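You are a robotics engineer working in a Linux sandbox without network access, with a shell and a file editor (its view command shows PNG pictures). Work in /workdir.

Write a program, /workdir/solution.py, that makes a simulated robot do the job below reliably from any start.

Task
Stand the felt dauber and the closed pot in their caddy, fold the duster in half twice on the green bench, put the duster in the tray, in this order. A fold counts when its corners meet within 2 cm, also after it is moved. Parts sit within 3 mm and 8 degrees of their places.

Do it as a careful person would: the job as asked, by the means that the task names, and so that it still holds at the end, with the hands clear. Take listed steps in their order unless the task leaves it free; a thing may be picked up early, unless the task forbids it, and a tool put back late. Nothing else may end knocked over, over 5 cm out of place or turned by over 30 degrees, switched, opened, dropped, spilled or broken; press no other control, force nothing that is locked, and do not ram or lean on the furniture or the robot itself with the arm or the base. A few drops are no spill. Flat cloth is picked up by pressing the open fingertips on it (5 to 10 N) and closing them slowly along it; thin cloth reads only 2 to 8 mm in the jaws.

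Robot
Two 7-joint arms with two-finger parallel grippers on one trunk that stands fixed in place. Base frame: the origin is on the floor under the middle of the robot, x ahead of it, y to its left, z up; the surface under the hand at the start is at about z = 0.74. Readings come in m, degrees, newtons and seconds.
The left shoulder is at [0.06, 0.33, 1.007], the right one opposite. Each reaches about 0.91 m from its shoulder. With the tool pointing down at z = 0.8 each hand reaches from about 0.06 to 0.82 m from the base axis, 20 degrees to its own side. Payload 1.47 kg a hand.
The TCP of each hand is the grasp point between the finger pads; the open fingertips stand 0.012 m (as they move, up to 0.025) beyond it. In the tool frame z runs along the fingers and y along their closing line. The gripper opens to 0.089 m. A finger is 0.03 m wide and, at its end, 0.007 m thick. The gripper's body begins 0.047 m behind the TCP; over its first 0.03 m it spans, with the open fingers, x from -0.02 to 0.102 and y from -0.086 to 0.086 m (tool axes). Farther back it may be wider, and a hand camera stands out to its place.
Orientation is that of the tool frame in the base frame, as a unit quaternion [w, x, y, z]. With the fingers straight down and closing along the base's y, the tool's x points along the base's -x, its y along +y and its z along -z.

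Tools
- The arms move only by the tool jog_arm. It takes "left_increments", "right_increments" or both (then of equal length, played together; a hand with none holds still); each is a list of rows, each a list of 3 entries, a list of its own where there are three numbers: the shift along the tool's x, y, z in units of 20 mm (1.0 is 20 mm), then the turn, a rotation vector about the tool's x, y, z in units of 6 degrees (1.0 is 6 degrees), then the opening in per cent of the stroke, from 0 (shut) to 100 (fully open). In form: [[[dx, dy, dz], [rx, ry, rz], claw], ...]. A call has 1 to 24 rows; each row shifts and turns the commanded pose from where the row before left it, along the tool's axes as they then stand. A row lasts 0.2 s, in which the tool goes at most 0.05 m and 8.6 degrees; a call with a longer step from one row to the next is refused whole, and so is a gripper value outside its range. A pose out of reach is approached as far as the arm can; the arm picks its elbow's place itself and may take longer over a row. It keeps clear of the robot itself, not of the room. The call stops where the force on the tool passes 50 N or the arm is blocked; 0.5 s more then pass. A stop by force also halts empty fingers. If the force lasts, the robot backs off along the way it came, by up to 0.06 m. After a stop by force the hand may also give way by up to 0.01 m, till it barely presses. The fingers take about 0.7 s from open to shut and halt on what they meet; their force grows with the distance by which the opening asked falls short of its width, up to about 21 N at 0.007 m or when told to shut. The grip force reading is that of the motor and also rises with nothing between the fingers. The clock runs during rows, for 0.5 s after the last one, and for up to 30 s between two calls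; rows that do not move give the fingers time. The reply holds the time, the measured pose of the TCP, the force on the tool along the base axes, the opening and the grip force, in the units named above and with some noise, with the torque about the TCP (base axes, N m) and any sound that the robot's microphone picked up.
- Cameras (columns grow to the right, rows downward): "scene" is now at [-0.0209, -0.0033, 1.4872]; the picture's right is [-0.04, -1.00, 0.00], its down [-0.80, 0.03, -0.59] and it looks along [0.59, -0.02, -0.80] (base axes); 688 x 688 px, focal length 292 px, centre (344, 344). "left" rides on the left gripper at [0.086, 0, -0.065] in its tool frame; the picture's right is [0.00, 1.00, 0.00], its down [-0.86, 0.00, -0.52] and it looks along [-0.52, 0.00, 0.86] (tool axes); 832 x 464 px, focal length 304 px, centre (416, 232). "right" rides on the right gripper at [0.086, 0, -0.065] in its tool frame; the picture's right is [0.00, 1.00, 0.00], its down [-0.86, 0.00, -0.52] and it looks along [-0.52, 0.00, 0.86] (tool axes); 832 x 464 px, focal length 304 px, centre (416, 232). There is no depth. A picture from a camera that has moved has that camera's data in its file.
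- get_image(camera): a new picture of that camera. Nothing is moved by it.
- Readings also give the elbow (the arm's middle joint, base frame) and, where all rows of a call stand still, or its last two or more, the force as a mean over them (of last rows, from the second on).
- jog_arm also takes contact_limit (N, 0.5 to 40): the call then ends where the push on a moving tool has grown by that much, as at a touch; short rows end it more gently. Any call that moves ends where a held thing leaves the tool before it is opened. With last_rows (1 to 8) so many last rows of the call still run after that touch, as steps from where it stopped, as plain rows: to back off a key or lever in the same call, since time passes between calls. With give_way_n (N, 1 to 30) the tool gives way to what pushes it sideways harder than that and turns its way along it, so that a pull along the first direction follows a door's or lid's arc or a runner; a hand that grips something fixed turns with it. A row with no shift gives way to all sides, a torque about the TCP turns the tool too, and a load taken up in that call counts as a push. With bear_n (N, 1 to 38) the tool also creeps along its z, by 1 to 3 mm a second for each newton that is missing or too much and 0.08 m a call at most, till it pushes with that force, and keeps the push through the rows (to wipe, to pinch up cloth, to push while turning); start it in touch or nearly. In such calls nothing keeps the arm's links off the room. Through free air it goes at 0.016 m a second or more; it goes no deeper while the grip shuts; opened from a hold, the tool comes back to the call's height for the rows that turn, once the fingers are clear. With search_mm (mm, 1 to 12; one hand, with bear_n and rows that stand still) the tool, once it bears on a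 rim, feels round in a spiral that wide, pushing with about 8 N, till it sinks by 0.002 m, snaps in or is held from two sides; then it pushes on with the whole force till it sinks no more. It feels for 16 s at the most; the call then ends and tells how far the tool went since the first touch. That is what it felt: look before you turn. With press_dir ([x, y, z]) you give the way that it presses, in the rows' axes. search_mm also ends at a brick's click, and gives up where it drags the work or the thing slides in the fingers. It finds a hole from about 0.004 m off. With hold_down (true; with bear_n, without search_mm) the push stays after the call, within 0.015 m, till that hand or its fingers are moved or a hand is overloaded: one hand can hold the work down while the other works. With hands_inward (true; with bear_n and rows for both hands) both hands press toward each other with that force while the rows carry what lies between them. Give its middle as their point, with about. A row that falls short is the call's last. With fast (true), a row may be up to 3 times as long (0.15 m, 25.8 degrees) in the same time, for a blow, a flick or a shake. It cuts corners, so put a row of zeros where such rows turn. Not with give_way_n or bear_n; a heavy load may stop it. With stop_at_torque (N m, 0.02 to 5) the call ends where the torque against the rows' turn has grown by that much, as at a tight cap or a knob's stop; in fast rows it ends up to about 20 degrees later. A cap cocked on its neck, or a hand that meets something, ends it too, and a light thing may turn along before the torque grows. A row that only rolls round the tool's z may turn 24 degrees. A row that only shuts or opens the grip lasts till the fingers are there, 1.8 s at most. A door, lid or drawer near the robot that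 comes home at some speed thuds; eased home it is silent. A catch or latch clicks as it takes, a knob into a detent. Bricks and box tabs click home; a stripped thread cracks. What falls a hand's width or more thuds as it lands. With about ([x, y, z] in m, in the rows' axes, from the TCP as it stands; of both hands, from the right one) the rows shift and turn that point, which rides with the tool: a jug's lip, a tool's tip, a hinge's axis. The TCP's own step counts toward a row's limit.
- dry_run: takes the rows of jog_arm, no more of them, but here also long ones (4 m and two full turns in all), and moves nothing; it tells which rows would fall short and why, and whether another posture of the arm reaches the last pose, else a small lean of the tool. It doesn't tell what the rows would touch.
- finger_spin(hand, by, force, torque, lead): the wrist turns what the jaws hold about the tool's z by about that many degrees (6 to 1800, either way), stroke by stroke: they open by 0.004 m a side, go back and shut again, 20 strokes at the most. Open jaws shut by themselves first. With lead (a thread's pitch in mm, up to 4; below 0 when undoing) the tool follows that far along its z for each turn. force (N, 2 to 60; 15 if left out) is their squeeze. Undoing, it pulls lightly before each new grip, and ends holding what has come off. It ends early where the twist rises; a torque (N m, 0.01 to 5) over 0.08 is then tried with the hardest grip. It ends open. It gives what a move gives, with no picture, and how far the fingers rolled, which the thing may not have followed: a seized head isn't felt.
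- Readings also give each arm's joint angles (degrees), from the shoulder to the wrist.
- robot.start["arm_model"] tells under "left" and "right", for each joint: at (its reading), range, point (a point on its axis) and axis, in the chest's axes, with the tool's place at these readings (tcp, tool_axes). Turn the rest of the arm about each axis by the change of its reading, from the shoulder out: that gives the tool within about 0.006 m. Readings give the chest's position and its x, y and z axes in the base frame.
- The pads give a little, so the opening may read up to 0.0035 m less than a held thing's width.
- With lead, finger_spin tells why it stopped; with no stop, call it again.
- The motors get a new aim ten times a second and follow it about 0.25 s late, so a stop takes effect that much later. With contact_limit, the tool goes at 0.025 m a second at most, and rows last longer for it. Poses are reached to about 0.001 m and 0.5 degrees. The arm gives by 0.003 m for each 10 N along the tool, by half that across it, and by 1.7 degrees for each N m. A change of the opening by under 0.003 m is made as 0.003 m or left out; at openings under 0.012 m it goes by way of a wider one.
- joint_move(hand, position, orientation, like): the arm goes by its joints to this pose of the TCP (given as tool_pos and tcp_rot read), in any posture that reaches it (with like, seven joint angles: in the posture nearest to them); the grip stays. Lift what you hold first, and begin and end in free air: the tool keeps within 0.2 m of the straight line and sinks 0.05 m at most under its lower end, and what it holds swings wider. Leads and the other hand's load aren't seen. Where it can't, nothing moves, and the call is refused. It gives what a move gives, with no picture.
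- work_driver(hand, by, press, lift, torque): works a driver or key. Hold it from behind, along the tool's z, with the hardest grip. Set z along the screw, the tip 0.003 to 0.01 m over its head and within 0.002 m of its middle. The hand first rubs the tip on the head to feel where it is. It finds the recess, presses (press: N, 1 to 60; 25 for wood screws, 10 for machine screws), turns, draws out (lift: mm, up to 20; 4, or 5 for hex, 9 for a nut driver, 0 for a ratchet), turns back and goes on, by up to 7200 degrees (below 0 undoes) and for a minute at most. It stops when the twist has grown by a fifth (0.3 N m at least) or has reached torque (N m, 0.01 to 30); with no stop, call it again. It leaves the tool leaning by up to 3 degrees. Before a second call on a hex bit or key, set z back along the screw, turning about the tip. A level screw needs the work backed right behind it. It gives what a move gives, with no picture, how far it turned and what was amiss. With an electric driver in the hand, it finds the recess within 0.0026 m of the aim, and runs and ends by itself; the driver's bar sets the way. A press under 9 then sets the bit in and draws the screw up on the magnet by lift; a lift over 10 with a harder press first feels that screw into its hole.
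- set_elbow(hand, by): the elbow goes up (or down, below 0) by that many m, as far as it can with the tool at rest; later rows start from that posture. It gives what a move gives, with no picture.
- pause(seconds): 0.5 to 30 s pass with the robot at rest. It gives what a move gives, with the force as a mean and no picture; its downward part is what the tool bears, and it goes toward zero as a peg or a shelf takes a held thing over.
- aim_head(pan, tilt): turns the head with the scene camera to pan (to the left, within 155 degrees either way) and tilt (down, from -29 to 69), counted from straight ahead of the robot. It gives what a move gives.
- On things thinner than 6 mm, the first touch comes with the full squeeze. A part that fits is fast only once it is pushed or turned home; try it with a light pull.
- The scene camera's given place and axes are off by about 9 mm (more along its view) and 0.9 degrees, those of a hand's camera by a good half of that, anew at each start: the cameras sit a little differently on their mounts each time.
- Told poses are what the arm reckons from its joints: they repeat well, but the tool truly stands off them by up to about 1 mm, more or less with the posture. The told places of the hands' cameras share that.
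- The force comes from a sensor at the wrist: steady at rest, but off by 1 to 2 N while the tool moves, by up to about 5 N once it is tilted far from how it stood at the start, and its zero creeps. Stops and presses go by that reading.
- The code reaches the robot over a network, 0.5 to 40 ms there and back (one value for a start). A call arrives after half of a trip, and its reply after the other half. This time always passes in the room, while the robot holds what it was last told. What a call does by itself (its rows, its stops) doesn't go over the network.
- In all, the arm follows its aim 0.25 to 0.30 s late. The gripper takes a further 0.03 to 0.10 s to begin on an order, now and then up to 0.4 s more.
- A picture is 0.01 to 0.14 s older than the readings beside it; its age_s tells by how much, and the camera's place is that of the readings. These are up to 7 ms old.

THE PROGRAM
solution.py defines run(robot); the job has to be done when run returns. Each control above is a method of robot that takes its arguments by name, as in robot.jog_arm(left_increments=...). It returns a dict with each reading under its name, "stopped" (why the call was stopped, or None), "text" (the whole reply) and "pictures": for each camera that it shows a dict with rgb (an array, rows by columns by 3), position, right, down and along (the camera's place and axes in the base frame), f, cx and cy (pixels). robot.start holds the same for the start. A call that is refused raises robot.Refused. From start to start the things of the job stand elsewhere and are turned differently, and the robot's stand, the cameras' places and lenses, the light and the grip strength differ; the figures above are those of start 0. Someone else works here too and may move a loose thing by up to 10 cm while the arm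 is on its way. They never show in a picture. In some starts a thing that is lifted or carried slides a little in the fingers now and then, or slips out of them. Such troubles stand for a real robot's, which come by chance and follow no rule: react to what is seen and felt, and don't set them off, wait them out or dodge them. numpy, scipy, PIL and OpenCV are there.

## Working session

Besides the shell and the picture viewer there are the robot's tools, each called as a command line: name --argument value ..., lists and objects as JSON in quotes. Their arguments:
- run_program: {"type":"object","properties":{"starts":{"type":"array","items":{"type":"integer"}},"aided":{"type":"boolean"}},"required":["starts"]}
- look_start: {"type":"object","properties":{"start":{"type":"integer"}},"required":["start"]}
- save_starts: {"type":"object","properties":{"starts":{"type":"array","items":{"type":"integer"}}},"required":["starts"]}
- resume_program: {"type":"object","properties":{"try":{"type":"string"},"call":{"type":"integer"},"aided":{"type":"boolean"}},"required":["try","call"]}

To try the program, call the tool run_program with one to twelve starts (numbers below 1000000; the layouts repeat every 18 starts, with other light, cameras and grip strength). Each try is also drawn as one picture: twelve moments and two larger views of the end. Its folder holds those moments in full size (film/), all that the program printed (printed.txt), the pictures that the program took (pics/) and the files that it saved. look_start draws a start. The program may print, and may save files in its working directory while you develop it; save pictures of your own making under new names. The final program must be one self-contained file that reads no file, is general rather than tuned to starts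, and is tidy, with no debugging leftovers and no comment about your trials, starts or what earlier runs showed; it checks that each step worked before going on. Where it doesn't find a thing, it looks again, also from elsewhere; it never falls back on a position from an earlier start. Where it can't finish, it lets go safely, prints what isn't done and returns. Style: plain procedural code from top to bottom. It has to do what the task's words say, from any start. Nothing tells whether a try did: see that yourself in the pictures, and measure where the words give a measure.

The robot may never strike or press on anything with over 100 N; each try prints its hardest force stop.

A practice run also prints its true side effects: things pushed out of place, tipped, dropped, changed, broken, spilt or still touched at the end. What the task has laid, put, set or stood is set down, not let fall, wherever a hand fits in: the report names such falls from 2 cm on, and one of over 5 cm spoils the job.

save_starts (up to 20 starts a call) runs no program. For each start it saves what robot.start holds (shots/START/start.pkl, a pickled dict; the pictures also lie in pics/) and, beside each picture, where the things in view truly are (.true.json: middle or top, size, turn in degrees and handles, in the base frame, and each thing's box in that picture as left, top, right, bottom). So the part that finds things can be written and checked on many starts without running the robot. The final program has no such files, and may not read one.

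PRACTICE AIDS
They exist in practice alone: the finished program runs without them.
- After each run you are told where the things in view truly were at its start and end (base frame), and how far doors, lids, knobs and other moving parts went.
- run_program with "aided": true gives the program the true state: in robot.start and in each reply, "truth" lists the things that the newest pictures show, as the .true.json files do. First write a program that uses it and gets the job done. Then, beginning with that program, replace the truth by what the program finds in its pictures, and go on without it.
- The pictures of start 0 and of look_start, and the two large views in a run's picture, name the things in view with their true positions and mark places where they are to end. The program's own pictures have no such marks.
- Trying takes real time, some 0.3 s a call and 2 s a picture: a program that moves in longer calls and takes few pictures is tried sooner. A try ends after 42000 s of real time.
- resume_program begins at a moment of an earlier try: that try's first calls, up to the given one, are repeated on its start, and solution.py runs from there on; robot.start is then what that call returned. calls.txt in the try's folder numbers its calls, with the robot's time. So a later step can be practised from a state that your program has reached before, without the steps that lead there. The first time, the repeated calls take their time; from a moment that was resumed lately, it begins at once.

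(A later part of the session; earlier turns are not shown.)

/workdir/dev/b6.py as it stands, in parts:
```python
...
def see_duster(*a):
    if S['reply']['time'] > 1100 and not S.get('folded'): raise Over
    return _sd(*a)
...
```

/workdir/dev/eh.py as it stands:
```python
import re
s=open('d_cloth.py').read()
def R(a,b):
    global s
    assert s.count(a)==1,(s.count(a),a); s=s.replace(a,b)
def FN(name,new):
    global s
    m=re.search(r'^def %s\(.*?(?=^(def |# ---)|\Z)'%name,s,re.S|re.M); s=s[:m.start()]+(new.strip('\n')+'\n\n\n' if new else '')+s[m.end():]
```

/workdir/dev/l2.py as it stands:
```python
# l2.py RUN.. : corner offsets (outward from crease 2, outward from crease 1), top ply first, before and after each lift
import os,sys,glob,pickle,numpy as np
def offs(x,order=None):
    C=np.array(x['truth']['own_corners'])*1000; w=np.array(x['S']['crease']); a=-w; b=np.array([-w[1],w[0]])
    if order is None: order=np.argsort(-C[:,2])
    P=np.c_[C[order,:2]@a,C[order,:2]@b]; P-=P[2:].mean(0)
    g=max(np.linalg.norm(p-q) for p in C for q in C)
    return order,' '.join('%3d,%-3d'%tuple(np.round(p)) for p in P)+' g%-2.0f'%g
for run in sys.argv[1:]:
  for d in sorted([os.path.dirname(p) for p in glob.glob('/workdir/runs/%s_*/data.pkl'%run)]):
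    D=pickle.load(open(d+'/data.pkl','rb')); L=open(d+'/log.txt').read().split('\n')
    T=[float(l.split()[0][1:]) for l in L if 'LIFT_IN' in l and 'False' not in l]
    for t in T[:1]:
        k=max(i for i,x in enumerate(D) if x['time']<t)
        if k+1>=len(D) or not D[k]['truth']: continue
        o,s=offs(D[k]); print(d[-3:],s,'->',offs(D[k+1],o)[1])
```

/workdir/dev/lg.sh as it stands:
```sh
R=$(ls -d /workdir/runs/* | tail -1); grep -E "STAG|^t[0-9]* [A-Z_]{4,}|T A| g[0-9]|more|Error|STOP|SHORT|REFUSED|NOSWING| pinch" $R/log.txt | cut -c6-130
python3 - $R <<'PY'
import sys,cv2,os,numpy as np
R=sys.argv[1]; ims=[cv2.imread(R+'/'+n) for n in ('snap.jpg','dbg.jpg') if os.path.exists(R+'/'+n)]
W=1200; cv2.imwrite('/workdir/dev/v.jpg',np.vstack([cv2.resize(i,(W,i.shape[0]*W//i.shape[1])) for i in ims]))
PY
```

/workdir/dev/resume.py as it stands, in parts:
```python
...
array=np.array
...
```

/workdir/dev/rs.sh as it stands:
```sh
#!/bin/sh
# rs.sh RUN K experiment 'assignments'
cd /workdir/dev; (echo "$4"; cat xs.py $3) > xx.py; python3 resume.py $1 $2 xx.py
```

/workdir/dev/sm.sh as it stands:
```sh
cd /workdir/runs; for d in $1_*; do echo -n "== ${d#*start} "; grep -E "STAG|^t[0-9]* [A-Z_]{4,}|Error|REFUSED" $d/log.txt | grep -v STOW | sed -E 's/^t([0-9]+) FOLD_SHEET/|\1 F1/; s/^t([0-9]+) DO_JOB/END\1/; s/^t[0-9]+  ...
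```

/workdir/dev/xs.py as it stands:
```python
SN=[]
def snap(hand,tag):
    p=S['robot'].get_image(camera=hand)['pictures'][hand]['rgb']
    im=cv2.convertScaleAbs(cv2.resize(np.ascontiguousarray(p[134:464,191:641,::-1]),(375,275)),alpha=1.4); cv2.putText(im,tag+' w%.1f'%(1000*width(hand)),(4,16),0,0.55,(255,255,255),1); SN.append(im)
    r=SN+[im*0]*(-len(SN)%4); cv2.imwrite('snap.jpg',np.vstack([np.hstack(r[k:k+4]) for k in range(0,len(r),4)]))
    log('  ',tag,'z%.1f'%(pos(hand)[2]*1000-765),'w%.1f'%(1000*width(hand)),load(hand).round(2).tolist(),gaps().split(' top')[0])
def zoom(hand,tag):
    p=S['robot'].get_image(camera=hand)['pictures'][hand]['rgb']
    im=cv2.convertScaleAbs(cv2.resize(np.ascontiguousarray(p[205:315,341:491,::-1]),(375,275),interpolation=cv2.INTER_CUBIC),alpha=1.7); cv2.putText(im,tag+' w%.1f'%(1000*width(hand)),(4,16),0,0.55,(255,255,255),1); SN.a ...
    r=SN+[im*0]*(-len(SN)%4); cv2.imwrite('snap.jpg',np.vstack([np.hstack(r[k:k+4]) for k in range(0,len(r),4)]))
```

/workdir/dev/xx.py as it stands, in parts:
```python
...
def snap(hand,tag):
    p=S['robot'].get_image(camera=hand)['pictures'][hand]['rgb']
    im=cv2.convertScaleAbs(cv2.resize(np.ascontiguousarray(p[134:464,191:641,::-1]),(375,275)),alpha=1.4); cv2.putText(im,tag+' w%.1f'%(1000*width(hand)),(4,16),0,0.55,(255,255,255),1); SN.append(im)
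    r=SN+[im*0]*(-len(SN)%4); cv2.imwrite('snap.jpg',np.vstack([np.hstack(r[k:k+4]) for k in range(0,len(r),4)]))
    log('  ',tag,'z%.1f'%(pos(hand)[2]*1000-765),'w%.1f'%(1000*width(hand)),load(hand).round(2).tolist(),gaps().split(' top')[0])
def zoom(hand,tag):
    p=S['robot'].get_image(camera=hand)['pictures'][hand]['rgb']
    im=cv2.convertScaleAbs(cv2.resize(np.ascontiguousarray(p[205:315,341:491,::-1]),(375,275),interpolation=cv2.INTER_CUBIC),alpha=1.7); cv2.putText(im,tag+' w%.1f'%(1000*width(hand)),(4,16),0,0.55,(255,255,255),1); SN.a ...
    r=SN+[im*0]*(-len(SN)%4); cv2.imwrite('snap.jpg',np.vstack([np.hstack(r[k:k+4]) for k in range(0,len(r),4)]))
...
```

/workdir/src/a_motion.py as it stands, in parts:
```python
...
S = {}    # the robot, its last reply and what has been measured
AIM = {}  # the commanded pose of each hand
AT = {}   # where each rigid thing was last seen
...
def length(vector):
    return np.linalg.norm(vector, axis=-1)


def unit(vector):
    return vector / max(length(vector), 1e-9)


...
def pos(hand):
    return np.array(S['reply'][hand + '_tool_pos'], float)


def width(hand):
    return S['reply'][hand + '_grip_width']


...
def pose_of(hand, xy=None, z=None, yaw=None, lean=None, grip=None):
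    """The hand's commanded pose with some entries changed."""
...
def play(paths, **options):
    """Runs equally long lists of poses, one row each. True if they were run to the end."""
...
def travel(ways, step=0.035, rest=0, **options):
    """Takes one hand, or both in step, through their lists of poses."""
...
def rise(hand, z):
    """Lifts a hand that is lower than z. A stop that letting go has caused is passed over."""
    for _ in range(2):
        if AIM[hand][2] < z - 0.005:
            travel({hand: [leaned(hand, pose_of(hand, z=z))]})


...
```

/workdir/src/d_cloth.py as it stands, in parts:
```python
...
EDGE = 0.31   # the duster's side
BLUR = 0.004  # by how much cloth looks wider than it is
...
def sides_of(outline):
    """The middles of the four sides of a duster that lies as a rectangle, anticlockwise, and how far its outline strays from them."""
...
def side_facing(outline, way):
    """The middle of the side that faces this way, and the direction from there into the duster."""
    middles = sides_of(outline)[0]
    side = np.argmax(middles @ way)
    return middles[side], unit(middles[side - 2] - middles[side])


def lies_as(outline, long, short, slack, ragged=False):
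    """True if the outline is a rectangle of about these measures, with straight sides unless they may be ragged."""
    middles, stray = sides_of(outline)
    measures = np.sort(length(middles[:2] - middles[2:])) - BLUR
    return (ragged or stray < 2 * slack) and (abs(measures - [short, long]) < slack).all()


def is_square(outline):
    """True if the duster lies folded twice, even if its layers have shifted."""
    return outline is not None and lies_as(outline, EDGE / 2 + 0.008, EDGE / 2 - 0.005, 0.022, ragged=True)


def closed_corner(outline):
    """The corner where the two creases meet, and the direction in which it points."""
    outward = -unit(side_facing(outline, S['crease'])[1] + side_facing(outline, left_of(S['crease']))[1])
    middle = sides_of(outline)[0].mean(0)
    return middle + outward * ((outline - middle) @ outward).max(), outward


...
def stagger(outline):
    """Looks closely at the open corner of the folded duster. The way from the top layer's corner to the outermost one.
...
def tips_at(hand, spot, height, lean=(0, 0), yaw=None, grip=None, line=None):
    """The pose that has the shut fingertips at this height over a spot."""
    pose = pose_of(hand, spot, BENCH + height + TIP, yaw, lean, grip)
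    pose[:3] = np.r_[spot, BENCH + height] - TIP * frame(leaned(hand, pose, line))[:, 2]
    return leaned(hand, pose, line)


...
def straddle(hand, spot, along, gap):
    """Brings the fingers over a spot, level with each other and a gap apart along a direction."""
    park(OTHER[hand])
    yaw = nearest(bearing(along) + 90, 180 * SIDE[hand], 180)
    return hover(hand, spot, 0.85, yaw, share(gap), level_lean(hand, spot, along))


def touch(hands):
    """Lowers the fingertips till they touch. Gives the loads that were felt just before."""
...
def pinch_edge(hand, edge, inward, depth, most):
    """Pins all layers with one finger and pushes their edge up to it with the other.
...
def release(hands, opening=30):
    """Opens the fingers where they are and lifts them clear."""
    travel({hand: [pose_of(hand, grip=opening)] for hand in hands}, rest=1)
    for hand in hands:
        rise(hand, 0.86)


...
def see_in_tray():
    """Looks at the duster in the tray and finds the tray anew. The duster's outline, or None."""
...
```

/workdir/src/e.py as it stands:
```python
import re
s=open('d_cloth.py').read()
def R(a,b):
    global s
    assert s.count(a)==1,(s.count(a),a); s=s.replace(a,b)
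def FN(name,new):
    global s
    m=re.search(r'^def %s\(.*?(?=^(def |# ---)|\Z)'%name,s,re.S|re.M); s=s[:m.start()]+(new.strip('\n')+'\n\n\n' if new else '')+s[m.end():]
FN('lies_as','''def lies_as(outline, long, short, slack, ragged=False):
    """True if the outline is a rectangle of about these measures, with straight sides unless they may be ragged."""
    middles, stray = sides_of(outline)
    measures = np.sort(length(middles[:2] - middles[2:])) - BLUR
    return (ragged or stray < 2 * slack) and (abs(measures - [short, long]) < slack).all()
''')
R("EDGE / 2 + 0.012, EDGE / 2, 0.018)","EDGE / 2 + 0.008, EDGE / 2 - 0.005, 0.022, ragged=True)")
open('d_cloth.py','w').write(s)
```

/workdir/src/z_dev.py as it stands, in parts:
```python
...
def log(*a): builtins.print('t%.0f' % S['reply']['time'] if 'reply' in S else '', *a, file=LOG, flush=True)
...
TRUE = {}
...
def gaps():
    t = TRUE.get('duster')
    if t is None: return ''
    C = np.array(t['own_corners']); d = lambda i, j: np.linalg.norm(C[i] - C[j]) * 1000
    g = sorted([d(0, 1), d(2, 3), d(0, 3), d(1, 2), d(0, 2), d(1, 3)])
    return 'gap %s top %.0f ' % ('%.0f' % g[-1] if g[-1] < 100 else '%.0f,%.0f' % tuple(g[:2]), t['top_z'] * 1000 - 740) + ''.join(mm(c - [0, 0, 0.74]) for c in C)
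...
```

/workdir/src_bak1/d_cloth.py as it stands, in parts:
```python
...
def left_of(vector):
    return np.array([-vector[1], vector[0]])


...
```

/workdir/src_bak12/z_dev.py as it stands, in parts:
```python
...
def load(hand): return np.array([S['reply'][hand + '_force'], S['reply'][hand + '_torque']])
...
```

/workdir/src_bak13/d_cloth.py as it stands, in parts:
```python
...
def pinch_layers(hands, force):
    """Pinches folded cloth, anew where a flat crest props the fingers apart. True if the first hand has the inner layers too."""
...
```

```bash
cd /workdir/runs; for d in 171_*; do echo "${d##*t}: $(grep -E 'STRIP [gn]|EDGE|BEFORE|STAG|INTRAY|AFTER|FOLD_SHEET|LIFT_IN False|STOP' $d/log.txt | sed -E 's/^t([0-9]+) FOLD_SHEET.*/|\1 F1/; s/^t[0-9]+ +//; s/gap /g/; s/STAG ([0-9]+) \([^)]*\)/E\1/; s/STOP.*/STOP/' | tr '\n' ' ')"; done; tail -12 171_start270/log.txt | cut -c1-170
```

```text
262: STOP STOP STOP STOP 
263: |433 F1 STRIP g5,17 EDGE42 6.4>6.4 BEFORE iron g12,18 EDGE46 6.4>6.4 INTRAY g13,45 AFTER iron g13,49 AFTER press g13,49 
264: |282 F1 STRIP g7,9 EDGE42 11.5>10.8 |991 F1 STRIP g8,15 EDGE42 6.5>6.5 BEFORE pat g33 E16 g16 EDGE46 3.6>3.6 INTRAY g70 AFTER iron g76 AFTER press g77 E30 g77 
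265: |402 F1 STRIP g8,13 EDGE42 6.7>6.7 
266: STOP |333 F1 STRIP g1,4 EDGE42 8.1>3.1 BEFORE iron g85 E15 g26 EDGE46 3.6>3.6 INTRAY g13,26 AFTER iron g12,23 AFTER press g12,23 
267: |408 F1 |646 F1 STRIP g6,15 EDGE42 2.7>2.7 BEFORE pat g33 E19 g21 EDGE46 4.8>4.8 INTRAY g35 AFTER iron g40 AFTER press g38 E27 g38 
268: |291 F1 STRIP g4,7 EDGE42 7.9>4.1 BEFORE iron g24 E13 g19 EDGE46 6.0>6.0 INTRAY g39 AFTER iron g29 AFTER press g30 E14 g30 
269: |288 F1 STRIP g8,9 EDGE42 2.3>2.3 BEFORE pat g47 E31 g41 EDGE46 10.6>5.9 INTRAY g53 AFTER press g55 AFTER iron g63 E58 g63 
270: STOP 
271: |299 F1 STRIP g6,14 EDGE42 7.6>7.6 BEFORE pat g21 E14 g14 EDGE46 7.6>7.6 INTRAY g32,46 AFTER iron g36,52 AFTER press g35,53 
272: STOP |370 F1 STRIP g4,6 EDGE42 8.1>4.5 BEFORE iron g43 E17 g12 EDGE46 7.5>7.5 INTRAY g18 AFTER iron g30 AFTER press g30 
273: |377 F1 STRIP g6,9 EDGE42 6.8>6.8 BEFORE pat g26 E13 g34 EDGE46 5.1>5.1 INTRAY g3,11 
t107  find pot (502 -247) 0 sc0.55 err(7 -12) (495 -235) foot 742.0 tilt 21
t109  find caddy (497 -265) 274 sc0.83 err(1 -1) 
t109  find pot (494 -233) 0 sc0.74 err(-1 2) 
t109 seated right pot False (498 -272 900) w88.8 F [0.0, 0.0, -1.0] (495 -235) foot 742.0 tilt 21
t112  find pot (495 -232) 0 sc0.74 err(-0 3) 
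t113  find pot None (495 -235) foot 742.0 tilt 21
t117  find pot (490 -236) 0 sc0.57 err(-5 -1) (495 -235) foot 742.0 tilt 21
t120  find caddy (497 -264) 274 sc0.82 err(1 -0) 
t120  find pot (494 -233) 0 sc0.71 err(-1 2) 
t120 seated right pot False (498 -272 900) w88.8 F [0.0, -0.0, 0.0] (495 -235) foot 742.0 tilt 21
t120 STOW pot False
t120 DO_JOB the pot is not in its place, and the steps after that are left 
```

```bash
cd /workdir; ls -d runs/*/ | awk -F'[/_]' '{c[$2]++} END{for(k in c) if(c[k]>3 && k>130) printf "%s(%d) ",k,c[k]}' | tr ' ' '\n' | sort | tr '\n' ' '; echo; for r in $(ls -d runs/*/ | awk -F'[/_]' '{c[$2]++} END{for(k in c) if(c[k]>3 && k>130 && k<163) print k}' | sort); do python3 dev/l2.py $r | sed "s/^/$r /"; done | cut -c1-110
```

```text
131(12) 137(12) 147(12) 149(12) 152(12) 160(12) 161(12) 162(12) 163(12) 171(12) 
137 155  10,1    13,1    11,-2  -11,2   g24 -> -48,103  46,1    44,-103 -44,103 g225
137 156  -2,-3  -22,10   -3,0     3,0   g27 ->   0,-6   -9,4    -1,0     1,0   g17
137 157   0,-5    7,1     4,-1   -4,1   g11 -> -64,77   44,32   20,-28 -20,28  g134
137 162  -2,-3    6,-3    7,-6   -7,6   g19 ->  -2,-2    2,3     3,-3   -3,3   g10
137 164   5,2     5,-6    8,-3   -8,3   g18 ->   1,3     1,0     2,-1   -2,1   g5 
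137 168  13,7    10,5    -2,-11   2,11  g24 ->  14,4     7,8    -3,-12   3,12  g26
137 171   0,4     2,-10   9,6    -9,-6  g21 ->  28,45   32,-20  35,46  -35,-46 g116
147 172   0,2     4,1    10,-9  -10,9   g28 -> -82,-4  -18,5    -4,-8    4,8   g87
149 186 -22,24   18,-50   0,-24   0,24  g84 ->   4,-4   25,-25  26,-32 -26,32  g83
149 193  -8,4    -7,-2    2,-8   -2,8   g20 -> -56,3     0,-2   11,-6  -11,6   g69
149 194 -16,19  -10,12    9,-8   -9,8   g37 -> -76,1   -19,-15  -9,7     9,-7  g85
149 196   4,-3   14,-21   7,2    -7,-2  g28 -> -14,9     5,-12   7,-7   -7,7   g28
152 187 -40,-33 -72,-1  -15,18   15,-18 g89 ->  41,-122 -47,54  -44,52   44,-52 g197
152 200 -12,10    5,-8    4,2    -4,-2  g25 -> -18,10    9,-14   0,2     0,-2  g36
152 201   3,-5    8,-6    6,-2   -6,2   g16 ->  -1,0     2,0     2,1    -2,-1  g5 
152 202   3,2     9,5    -7,1     7,-1  g16 ->   0,-2    5,2    -6,2     6,-2  g18
152 203 -13,6     4,1     3,-1   -3,1   g18 -> -63,73   46,-62  48,-92 -48,92  g207
152 205  -1,-2    5,2     6,-3   -6,3   g13 ->   1,0     3,7     5,-2   -5,2   g12
152 206  19,-15  20,-12  -4,3     4,-3  g29 ->  12,-2   19,-18 -13,4    13,-4  g39
152 207   2,-1    4,-1    7,-2   -7,2   g15 ->  19,14   15,-8   22,12  -22,-12 g50
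152 208   2,3     2,2     5,0    -5,0   g10 -> -42,15   11,-167  41,-20 -41,20  g195
152 209   2,-2    4,-6    2,-2   -2,2   g17 ->   4,-3    1,-3    0,1     0,-1  g11
160 212   4,3    -6,9     1,0    -2,0   g12 ->   4,-5  -10,8     2,1    -2,-1  g20
160 214  -1,1     3,2     5,0    -5,0   g10 -> -17,3    -1,8     5,0    -5,0   g22
160 216  19,-15  22,-19   0,3     0,-3  g31 ->  73,-184  84,-128   7,-25  -7,25  g224
160 217 -18,11    2,-4    4,1    -4,-1  g25 -> -39,25    3,2     4,2    -4,-2  g49
160 218 -10,0     7,-7    5,-3   -5,3   g19 -> -36,17    0,-4   -1,3     1,-3  g42
162 246   9,5    -7,11   -8,7     8,-7  g23 ->   5,3    -2,1    -7,7     7,-7  g20
```

```bash
cd /workdir/runs; for x in 137:156 137:162 137:164 137:168 152:200 152:201 152:202 152:205 152:206 152:209 160:212 162:246 - 147:172 149:193 149:194 149:196 160:214 160:217 160:218 - 137:155 137:157 137:171 152:203 152:207 152:208 160:216; do [ $x = - ] && { echo; continue; }; f=${x%:*}_start${x#*:}/log.txt; n=$(grep -n "LIFT_IN" $f | grep -v False | head -1 | cut -d: -f1); echo "$x $(head -$n $f | tac | awk '/ T A/{exit} {print}' | tac | grep -v STAG | sed -E 's/^t[0-9]+ +//' | cut -c1-50 | tr '\n' ';')"; done; for r in 137_start156 149_start193 152_start201 160_start214; do echo "== $r"; grep -A9 "^def lift_in" $r/solution.py | sed -n 3,9p | cut -c1-170; done
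```

```text
137:156 pinch True [6.1];LIFT_IN  ;
137:162 pinch True [5.6];LIFT_IN  ;
137:164 pinch True [3.7];LIFT_IN  ;
137:168 pinch True [3.2];LIFT_IN  ;
152:200 FORCED;pinch True [11.6];LAYERS r11.6>r2.8 = 2.8;LIFT_IN  ;
152:201 pinch True [6.0];LAYERS r6.0 = 3.1;LIFT_IN  ;
152:202 pinch True [4.8];LAYERS r4.8 = 4.8;LIFT_IN  ;
152:205 pinch True [6.9];LAYERS r6.9 = 5.3;LIFT_IN  ;
152:206 FORCED;pinch True [11.6];LAYERS r11.6>r4.0>r2.9 = 2.9;LIFT_IN  ;
152:209 pinch True [3.5];LAYERS r3.5 = 3.2;LIFT_IN  ;
160:212 pinch True [7.7];HELD 6.5;LIFT_IN True ;
162:246 gather r3.7;pinch True [3.7];HELD 3.7;LIFT_IN True ;

147:172 pinch True [1.9];pinch True [5.3];pinch True [3.2];LIFT_IN  ;
149:193 FORCED;pinch True [2.0];pinch True [2.3];pinch True [14.0];LIFT_IN  ;
149:194 FORCED;pinch False [0.0];pinch True [2.0];pinch True [3.2];LIFT_IN  ;
149:196 pinch True [3.2];LIFT_IN  ;
160:214 pinch True [7.9];HELD 3.6;LIFT_IN True ;
160:217 FORCED;pinch True [3.5];HELD 3.2;LIFT_IN True ;
160:218 pinch True [5.1];HELD 2.7;LIFT_IN True ;

137:155 pinch True [2.0];LIFT_IN  ;
137:157 pinch True [1.6];LIFT_IN  ;
137:171 pinch True [4.3];LIFT_IN  ;
152:203 FORCED;pinch True [11.7];LAYERS r11.7>r12.0>r12.0 = 12.0;LIFT_IN  ;
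152:207 pinch True [5.4];LAYERS r5.4 = 3.7;LIFT_IN  ;
152:208 pinch True [2.1];LAYERS r2.1>r3.2>r2.1 = 2.1;LIFT_IN  ;
160:216 pinch True [9.7];HELD 8.8;LIFT_IN True ;
== 137_start156
    edge, inward = side_facing(outline, S['crease'])
    spot = edge + 0.016 * inward
    if not (straddle('right', spot, inward, 0.036) and pinch(['right'], 4)):
        return release(['right'])
    yaw = AIM['right'][3] + nearest(bearing(way_in()) - bearing(-inward), 0)
    up = [tips_at('right', spot + s * inward, height) for s, height in ((0.03, 0.05), (0.09, 0.13), (0.1, 0.23))]
    over, *down = [tips_at('right', in_tray(s), height, yaw=yaw)
== 149_start193
    edge, inward = side_facing(outline, S['crease'])
    for deep in (0.017, 0.022, 0.028):
        spot = edge + deep * inward
        if straddle('right', spot, inward, 2 * deep + 0.004) and pinch(['right'], 4):
            move('right', z=AIM['right'][2] + 0.008, rest=3)
            if width('right') > 0.0025:
                break
== 152_start201
    edge, inward = side_facing(outline, S['crease'])
    spot = edge + 0.016 * inward
    if not (straddle('right', spot, inward, 0.036) and pinch_layers(['right'], 4)):
        return release(['right'])
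    yaw = AIM['right'][3] + nearest(bearing(way_in()) - bearing(-inward), 0)
    up = [tips_at('right', spot + s * inward, height) for s, height in ((0.03, 0.05), (0.09, 0.13), (0.1, 0.23))]
    over, *down = [tips_at('right', in_tray(s), height, yaw=yaw)
== 160_start214
    edge, inward = side_facing(outline, S['crease'])
    spot, way = edge + (gap / 2 - 0.002) * inward, way_in()
    if not (straddle('right', spot, inward, gap) and pinch_layers(['right'], force)):
        return False
    yaw = AIM['right'][3] + nearest(bearing(way) - bearing(-inward), 0)
    up = [tips_at('right', spot + s * inward, height, line=inward) for s, height in ((0.03, 0.05), (0.09, 0.13), (0.1, 0.22))]
    steps = ((-0.15, 0.21), (-0.15, 0.165), (-0.1, 0.155), (-0.045, 0.13), (0, 0.09), (0.035, 0.05), (0.056, 0.02), (0.061, 0.012))
```

```bash
cd /workdir; cp -r src src_bak14; cp src_bak13/d_cloth.py src_bak13/z_dev.py src/; cd src; cat ../dev/eh.py - > e.py <<'E'
FN('lies_as','''def lies_as(outline, long, short, slack, ragged=False):
    """True if the outline is a rectangle of about these measures, with straight sides unless they may be ragged."""
    middles, stray = sides_of(outline)
    measures = np.sort(length(middles[:2] - middles[2:])) - BLUR
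    return (ragged or stray < 2 * slack) and (abs(measures - [short, long]) < slack).all()
''')
R("EDGE / 2 + 0.012, EDGE / 2, 0.018)","EDGE / 2 + 0.008, EDGE / 2 - 0.005, 0.022, ragged=True)")
open('d_cloth.py','w').write(s)
E
python3 e.py; cd ../dev; cat > x66.py <<'E'
P=dict(F=2.5,back=0.04,n=2,more=0); P.update(V)
def cs(): return np.array(TRUE['duster']['own_corners'])*1000
def sq():
    B=cs(); w=S['crease']; a=-w; b=np.array([-w[1],w[0]]); c=B[:,:2]-1000*AT['tray'][:2]
    return gaps().split(' top')[0]+' '+''.join('(%d %d %d)'%(c[i]@a,c[i]@b,B[i,2]-745) for i in S['order'])
def nudge(hand,outline,gap):
    closed,inward=closed_corner(outline)
    spot=2*sides_of(outline)[0].mean(0)-closed-gap+P['back']*inward
    if straddle(hand,spot,left_of(unit(gap)),0):
        touch([hand]); start=AIM[hand].copy(); log('TOUCH',sq(),'z%.1f'%(1000*pos(hand)[2]-765))
        n=int(length(gap)/0.003)+1
        play({hand:[start]*2+[pose_of(hand,start[:2]+t*gap*(1+P['more']/length(gap))) for t in np.r_[np.linspace(0,1,n),1]]},bear_n=P['F'])
        log('DRAG',sq(),'z%.1f'%(1000*pos(hand)[2]-765),load(hand)[0].round(1))
    rise(hand,0.86)
def experiment():
    o=see_in_tray(); S['order']=np.argsort(-cs()[:,2]); log('START',sq())
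    for k in range(P['n']):
        g=stagger(o); snap('right','close')
        if length(g)<0.008: break
        nudge('right',o,g); o=see_in_tray(); log('AFTER',sq())
    stagger(o); snap('right','close')
E
sh rs.sh 163_start253 11 x66.py "V=dict()"
```

```text
['240 491.6 s get_image\n']
```

resume_program --try "163_start253" --call 240 --aided true

```text
start 253: the program ran to its end; ended at 542 s after 34 calls; force stops 0; side effects: none; picture: runs/172_start253/film.png
truly, at the start (base frame, m): caddy middle [0.397, -0.249, 0.748], turned -96.0 degrees; turned pot middle [0.304, -0.087, 0.759], turned -106.0 degrees; turned lid middle [0.295, -0.236, 0.756], turned -151.0 degrees; felt dauber middle [0.398, -0.358, 0.767], turned 32.0 degrees; duster middle [0.403, 0.031, 0.756], its own corners [[0.436, 0.053, 0.741], [0.491, -0.007, 0.764], [0.294, -0.011, 0.741], [0.383, 0.107, 0.741]], 26% lying open; green bench top [0.59, -0.37, 0.74], turned -180.0 degrees; tray top [0.581, -0.246, 0.745], turned -82.0 degrees; maple pillar middle [0.362, -0.423, 0.822], turned -90.0 degrees; maple pillar middle [0.362, -0.471, 0.822], turned -90.0 degrees; maple pillar middle [0.362, -0.519, 0.822], turned -90.0 degrees; red candle middle [0.308, -0.423, 0.78], turned -90.0 degrees; red candle middle [0.308, -0.471, 0.78], turned -90.0 degrees; maple pillar middle [0.362, -0.567, 0.822], turned -90.0 degrees; red candle middle [0.308, -0.519, 0.78], turned -90.0 degrees; pillar rack middle [0.335, -0.495, 0.752], turned -90.0 degrees; vane wheel middle [0.528, -0.48, 0.763], turned -90.0 degrees
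truly, at the end (base frame, m): caddy middle [0.397, -0.249, 0.748], turned -96.0 degrees; turned pot middle [0.296, -0.14, 0.759], turned -107.0 degrees; turned lid middle [0.295, -0.236, 0.756], turned -151.0 degrees; felt dauber middle [0.398, -0.358, 0.767], turned 32.0 degrees; duster middle [0.573, -0.218, 0.749], its own corners [[0.629, -0.14, 0.746], [0.628, -0.138, 0.746], [0.634, -0.143, 0.768], [0.626, -0.139, 0.748]], 25% lying open; green bench top [0.59, -0.37, 0.74], turned -180.0 degrees; tray top [0.581, -0.246, 0.745], turned -82.0 degrees; tray middle [0.581, -0.246, 0.755], turned -82.0 degrees; postal carton back wall middle [0.43, 0.6, 0.751], turned to 178.0 degrees (shut 90.0, open 0.0); postal carton back bottom flap middle [0.341, 0.6, 0.751], turned to 0.0 degrees (shut 90.0, open 0.0); postal carton back top flap middle [0.519, 0.6, 0.751], turned to 0.0 degrees (shut 90.0, open 0.0); red tape gun middle [0.454, 0.4, 0.769], turned 0.0 degrees; postal carton front bottom flap middle [0.341, 0.75, 0.742], turned to 0.0 degrees (shut 90.0, open 0.0); postal carton left wall middle [0.43, 0.78, 0.748], turned to 2.0 degrees (shut 90.0, open 0.0); vane wheel middle [0.528, -0.48, 0.763], turned -90.0 degrees; postal carton left bottom flap middle [0.345, 0.78, 0.748], turned to 0.0 degrees (shut 90.0, open 0.0)
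truly, parts that move: postal carton back wall turns from 90 (shut) to 0 (open) degrees: 178 at the start, 178 to 178 on the way, 178 at the end; postal carton back bottom flap turns from 90 (shut) to 0 (open) degrees: 0 at the start, 0 to 0 on the way, 0 at the end; postal carton back top flap turns from 90 (shut) to 0 (open) degrees: 0 at the start, 0 to 0 on the way, 0 at the end; postal carton front bottom flap turns from 90 (shut) to 0 (open) degrees: 0 at the start, 0 to 0 on the way, 0 at the end; postal carton left wall turns from 90 (shut) to 0 (open) degrees: 2 at the start, 2 to 2 on the way, 2 at the end; postal carton left bottom flap turns from 90 (shut) to 0 (open) degrees: 0 at the start, 0 to 0 on the way, 0 at the end; postal carton left top flap turns from 90 (shut) to 0 (open) degrees: 0 at the start, 0 to 0 on the way, 0 at the end
```

```bash
cd /workdir/dev; sh lg.sh
```

```text
T A0.26 158x161 s12 gap 25 top 26 (647 -156 6)(644 -160 6)(657 -176 15)(645 -155 8)
START gap 25 (59 83 10)(81 74 3)(76 73 1)(80 76 1)
STAG 26 (-9 24) gap 25
TOUCH gap 24 (59 83 7)(82 75 3)(76 74 1)(81 77 1) z7.8
DRAG gap 22 (82 73 10)(100 64 2)(98 63 1)(99 66 1) z7.7 [ 0.8 -0.8  3. ]
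T A0.26 158x161 s6 gap 23 top 27 (634 -138 6)(631 -140 6)(643 -154 19)(632 -138 8)
AFTER gap 23 (82 73 14)(99 64 3)(98 63 1)(99 66 1)
STAG 22 (-6 21) gap 23
TOUCH gap 22 (82 73 12)(99 64 2)(99 63 1)(99 66 1) z7.6
DRAG gap 18 (97 66 17)(99 58 3)(100 60 0)(99 61 1) z7.3 [ 0.6 -1.   2.3]
T A0.25 149x161 s10 gap 23 top 28 (629 -140 6)(628 -138 6)(634 -143 28)(626 -139 8)
AFTER gap 23 (94 65 23)(100 58 3)(100 60 1)(98 61 1)
STAG 20 (-5 19) gap 23
```

View /workdir/dev/v.jpg

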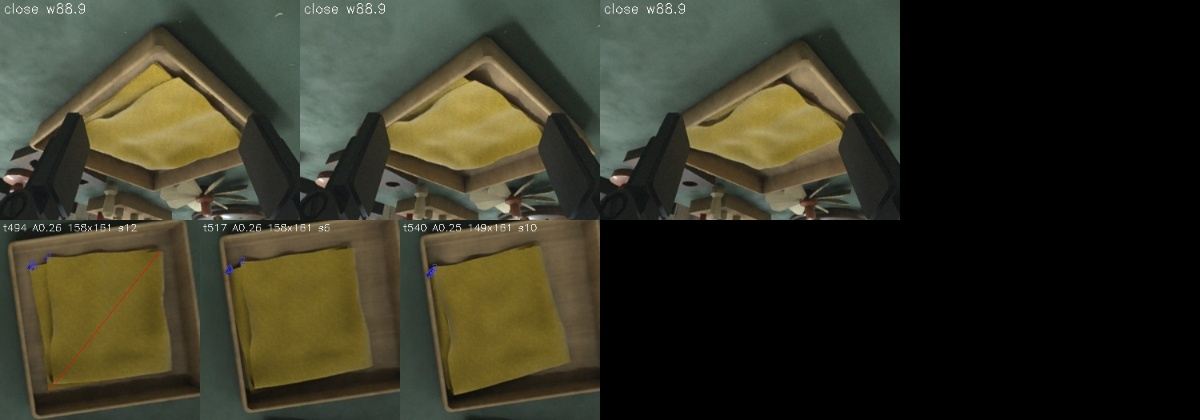

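```bash
cd /workdir/dev; cat > x67.py <<'E'
P=dict(grips=((0.036,4,0.002),)*3,hand='right'); P.update(V)
def cs(): return np.array(TRUE['duster']['own_corners'])*1000
def sq():
    B=cs(); w=S['crease']; a=-w; b=np.array([-w[1],w[0]]); c=B[:,:2]-B[S['order'][2:],:2].mean(0)
    return gaps().split(' top')[0]+' '+''.join('(%d %d %d)'%(c[i]@a,c[i]@b,B[i,2]-740) for i in S['order'])
def hg(h): B=cs(); return ''.join('(%d %d %d)'%tuple(B[i]-1000*pos(h)) for i in S['order'])+' w %.1f'%(1000*width(h))
def cycle(h,inward):
    spot=AIM[h][:2].copy()
    travel({h:[tips_at(h,spot+s*inward,z,line=inward) for s,z in ((0.03,0.05),(0.09,0.13),(0.1,0.22))]},0.02,rest=3)
    log('HANG',hg(h))
    c=spot+0.061*inward
    steps=((-0.15,0.2),(-0.15,0.16),(-0.1,0.15),(-0.045,0.125),(0,0.085),(0.035,0.045),(0.056,0.015),(0.061,0.008))
    travel({h:[tips_at(h,c-s*inward,z,line=inward) for s,z in steps]},0.015)
    release([h],20)
def grip(h,edge,inward,g):
    if g[0]=='pin': return pinch_edge(h,edge,inward,g[1],g[2])
    return straddle(h,edge+(g[0]/2-g[2])*inward,inward,g[0]) and pinch_layers([h],g[1])
def experiment():
    h=P['hand']; o=see_duster(S['patch']+[-0.06,0.08],0.97); S['order']=P.get('order') or np.argsort(-cs()[:,2]); log('START',sq())
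    for g in P['grips']:
        if not is_square(o): break
        edge,inward=side_facing(o,S['crease']); S['crease']=-inward
        ok=grip(h,edge,inward,g); zoom(h,str(g))
        if ok: cycle(h,inward)
        else: release([h],25)
        o=see_duster(o.mean(0),0.97); log('AFTER',sq())
E
sed -i 's/|T A| g\[0-9\]/| g[0-9]| gather/' lg.sh; sh rs.sh 163_start259 7 x67.py "V=dict(order=[0,3,2,1])"
```

```text
['175 374.9 s get_image\n']
```

resume_program --try "163_start259" --call 175 --aided true

```text
start 259: the program ran to its end; ended at 485 s after 60 calls; force stops 0; side effects: none; picture: runs/173_start259/film.png
truly, at the start (base frame, m): caddy middle [0.339, -0.058, 0.748], turned 94.0 degrees; turned pot middle [0.253, -0.005, 0.759], turned 162.0 degrees; turned lid middle [0.343, -0.228, 0.756], turned 124.0 degrees; felt dauber middle [0.246, -0.236, 0.767], turned 8.0 degrees; duster middle [0.428, 0.191, 0.76], its own corners [[0.462, 0.236, 0.741], [0.516, 0.152, 0.756], [0.332, 0.146, 0.741], [0.406, 0.27, 0.742]], 26% lying open; green bench top [0.54, -0.27, 0.74], turned 180.0 degrees; tray top [0.563, -0.161, 0.745], turned -93.0 degrees; maple pillar middle [0.312, -0.323, 0.822], turned -90.0 degrees; vane wheel middle [0.478, -0.38, 0.763], turned -90.0 degrees; maple pillar middle [0.312, -0.371, 0.822], turned -90.0 degrees; maple pillar middle [0.312, -0.419, 0.822], turned -90.0 degrees; tray middle [0.563, -0.161, 0.755], turned -93.0 degrees; maple pillar middle [0.312, -0.467, 0.822], turned -90.0 degrees; red candle middle [0.258, -0.323, 0.78], turned -90.0 degrees; red candle middle [0.258, -0.371, 0.78], turned -90.0 degrees; pillar rack middle [0.285, -0.395, 0.752], turned -90.0 degrees
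truly, at the end (base frame, m): caddy middle [0.339, -0.058, 0.748], turned 94.0 degrees; turned pot middle [0.253, -0.005, 0.759], turned 162.0 degrees; turned lid middle [0.343, -0.228, 0.756], turned 124.0 degrees; felt dauber middle [0.246, -0.236, 0.767], turned 8.0 degrees; duster middle [0.404, 0.251, 0.744], its own corners [[0.503, 0.279, 0.741], [0.473, 0.329, 0.741], [0.476, 0.329, 0.741], [0.477, 0.328, 0.743]], 27% lying open; green bench top [0.54, -0.27, 0.74], turned 180.0 degrees; tray top [0.563, -0.161, 0.745], turned -93.0 degrees; maple pillar middle [0.312, -0.467, 0.822], turned -90.0 degrees; red tape gun middle [0.404, 0.5, 0.769], turned 0.0 degrees; maple pillar middle [0.312, -0.419, 0.822], turned -90.0 degrees; pyramid base middle [0.445, -0.59, 0.755], turned -90.0 degrees; fan shaft middle [0.258, -0.734, 0.825], turned -90.0 degrees; turned tree middle [0.258, -0.546, 0.783], turned -90.0 degrees; turned tree middle [0.258, -0.593, 0.783], turned -90.0 degrees; maple pillar middle [0.312, -0.371, 0.822], turned -90.0 degrees; turned tree middle [0.258, -0.64, 0.783], turned -90.0 degrees
truly, parts that move: postal carton right bottom flap turns from 90 (shut) to 0 (open) degrees: -0 at the start, -0 to -0 on the way, -0 at the end; postal carton back bottom flap turns from 90 (shut) to 0 (open) degrees: 0 at the start, 0 to 0 on the way, 0 at the end; postal carton front bottom flap turns from 90 (shut) to 0 (open) degrees: 0 at the start, 0 to 0 on the way, 0 at the end
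```

```bash
cd /workdir/dev; sh lg.sh
```

```text
START gap 7 (-4 4 3)(-2 4 2)(0 1 1)(0 -1 1)
 gather r2.3
 pinch True [2.3]
UNDO 2.3
AFTER gap 19 (-16 8 2)(-1 2 2)(0 1 1)(0 -1 1)
 gather r2.3
 pinch True [2.3]
UNDO 2.3
AFTER gap 47 (-40 21 1)(-1 3 3)(0 0 1)(0 0 1)
 gather r2.3
 pinch True [2.3]
UNDO 2.3
AFTER gap 58 (-48 30 1)(0 2 3)(0 1 1)(0 -1 1)
```

View /workdir/dev/v.jpg

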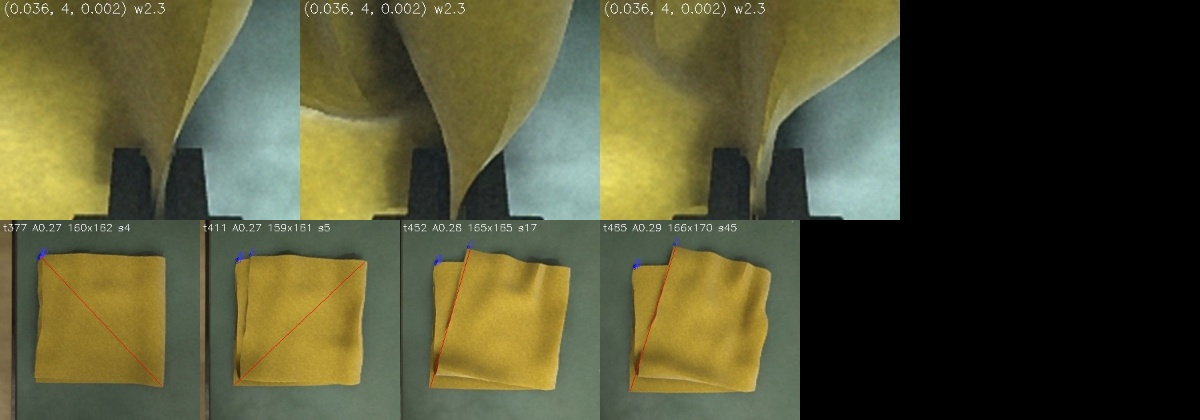

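```bash
cd /workdir/dev; sh rs.sh 163_start259 7 x67.py "V=dict(order=[0,3,2,1],grips=[('pin',0.027,0.0085)]*3)"
```

```text
['175 374.9 s get_image\n']
```

resume_program --try "163_start259" --call 175 --aided true

```text
start 259: the program ran to its end; ended at 514 s after 70 calls; force stops 0; side effects: none; picture: runs/174_start259/film.png
truly, at the start (base frame, m): caddy middle [0.339, -0.058, 0.748], turned 94.0 degrees; turned pot middle [0.253, -0.005, 0.759], turned 162.0 degrees; turned lid middle [0.343, -0.228, 0.756], turned 124.0 degrees; felt dauber middle [0.246, -0.236, 0.767], turned 8.0 degrees; duster middle [0.428, 0.191, 0.76], its own corners [[0.462, 0.236, 0.741], [0.516, 0.152, 0.756], [0.332, 0.146, 0.741], [0.406, 0.27, 0.742]], 26% lying open; green bench top [0.54, -0.27, 0.74], turned 180.0 degrees; tray top [0.563, -0.161, 0.745], turned -93.0 degrees; maple pillar middle [0.312, -0.323, 0.822], turned -90.0 degrees; vane wheel middle [0.478, -0.38, 0.763], turned -90.0 degrees; maple pillar middle [0.312, -0.371, 0.822], turned -90.0 degrees; maple pillar middle [0.312, -0.419, 0.822], turned -90.0 degrees; tray middle [0.563, -0.161, 0.755], turned -93.0 degrees; maple pillar middle [0.312, -0.467, 0.822], turned -90.0 degrees; red candle middle [0.258, -0.323, 0.78], turned -90.0 degrees; red candle middle [0.258, -0.371, 0.78], turned -90.0 degrees; pillar rack middle [0.285, -0.395, 0.752], turned -90.0 degrees
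truly, at the end (base frame, m): caddy middle [0.339, -0.058, 0.748], turned 94.0 degrees; turned pot middle [0.253, -0.005, 0.759], turned 162.0 degrees; turned lid middle [0.343, -0.228, 0.756], turned 124.0 degrees; felt dauber middle [0.246, -0.236, 0.767], turned 8.0 degrees; duster middle [0.424, 0.304, 0.744], its own corners [[0.507, 0.313, 0.74], [0.485, 0.349, 0.74], [0.504, 0.371, 0.741], [0.501, 0.375, 0.741]], 28% lying open; green bench top [0.54, -0.27, 0.74], turned 180.0 degrees; tray top [0.563, -0.161, 0.745], turned -93.0 degrees; red tape gun middle [0.404, 0.5, 0.769], turned 0.0 degrees; maple pillar middle [0.312, -0.467, 0.822], turned -90.0 degrees; maple pillar middle [0.312, -0.419, 0.822], turned -90.0 degrees; pyramid base middle [0.445, -0.59, 0.755], turned -90.0 degrees; fan shaft middle [0.258, -0.734, 0.825], turned -90.0 degrees; turned tree middle [0.258, -0.546, 0.783], turned -90.0 degrees; maple pillar middle [0.312, -0.371, 0.822], turned -90.0 degrees; turned tree middle [0.258, -0.593, 0.783], turned -90.0 degrees; turned tree middle [0.258, -0.64, 0.783], turned -90.0 degrees
truly, parts that move: postal carton right bottom flap turns from 90 (shut) to 0 (open) degrees: -0 at the start, -0 to -0 on the way, -0 at the end; postal carton back bottom flap turns from 90 (shut) to 0 (open) degrees: 0 at the start, 0 to 0 on the way, 0 at the end; postal carton front bottom flap turns from 90 (shut) to 0 (open) degrees: 0 at the start, 0 to 0 on the way, 0 at the end
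```

```bash
cd /workdir/dev; sh lg.sh
```

```text
START gap 7 (-4 4 3)(-2 4 2)(0 1 1)(0 -1 1)
EDGE27 3.4>3.4
HANG (90 15 -153)(61 7 -170)(55 -3 -174)(48 -21 -172) w 3.0
AFTER gap 39 (-5 33 1)(8 14 2)(12 5 1)(-12 -5 0)
EDGE27 3.0>3.0
HANG (106 -6 -121)(65 6 -166)(65 0 -168)(49 -7 -159) w 2.7
AFTER gap 53 (-28 42 1)(10 9 2)(10 7 1)(-10 -7 0)
EDGE27 8.4>8.4
HANG (66 -33 -129)(57 10 -172)(60 1 -173)(39 -7 -163) w 3.0
AFTER gap 62 (-44 20 0)(15 3 1)(12 7 1)(-12 -7 0)
```

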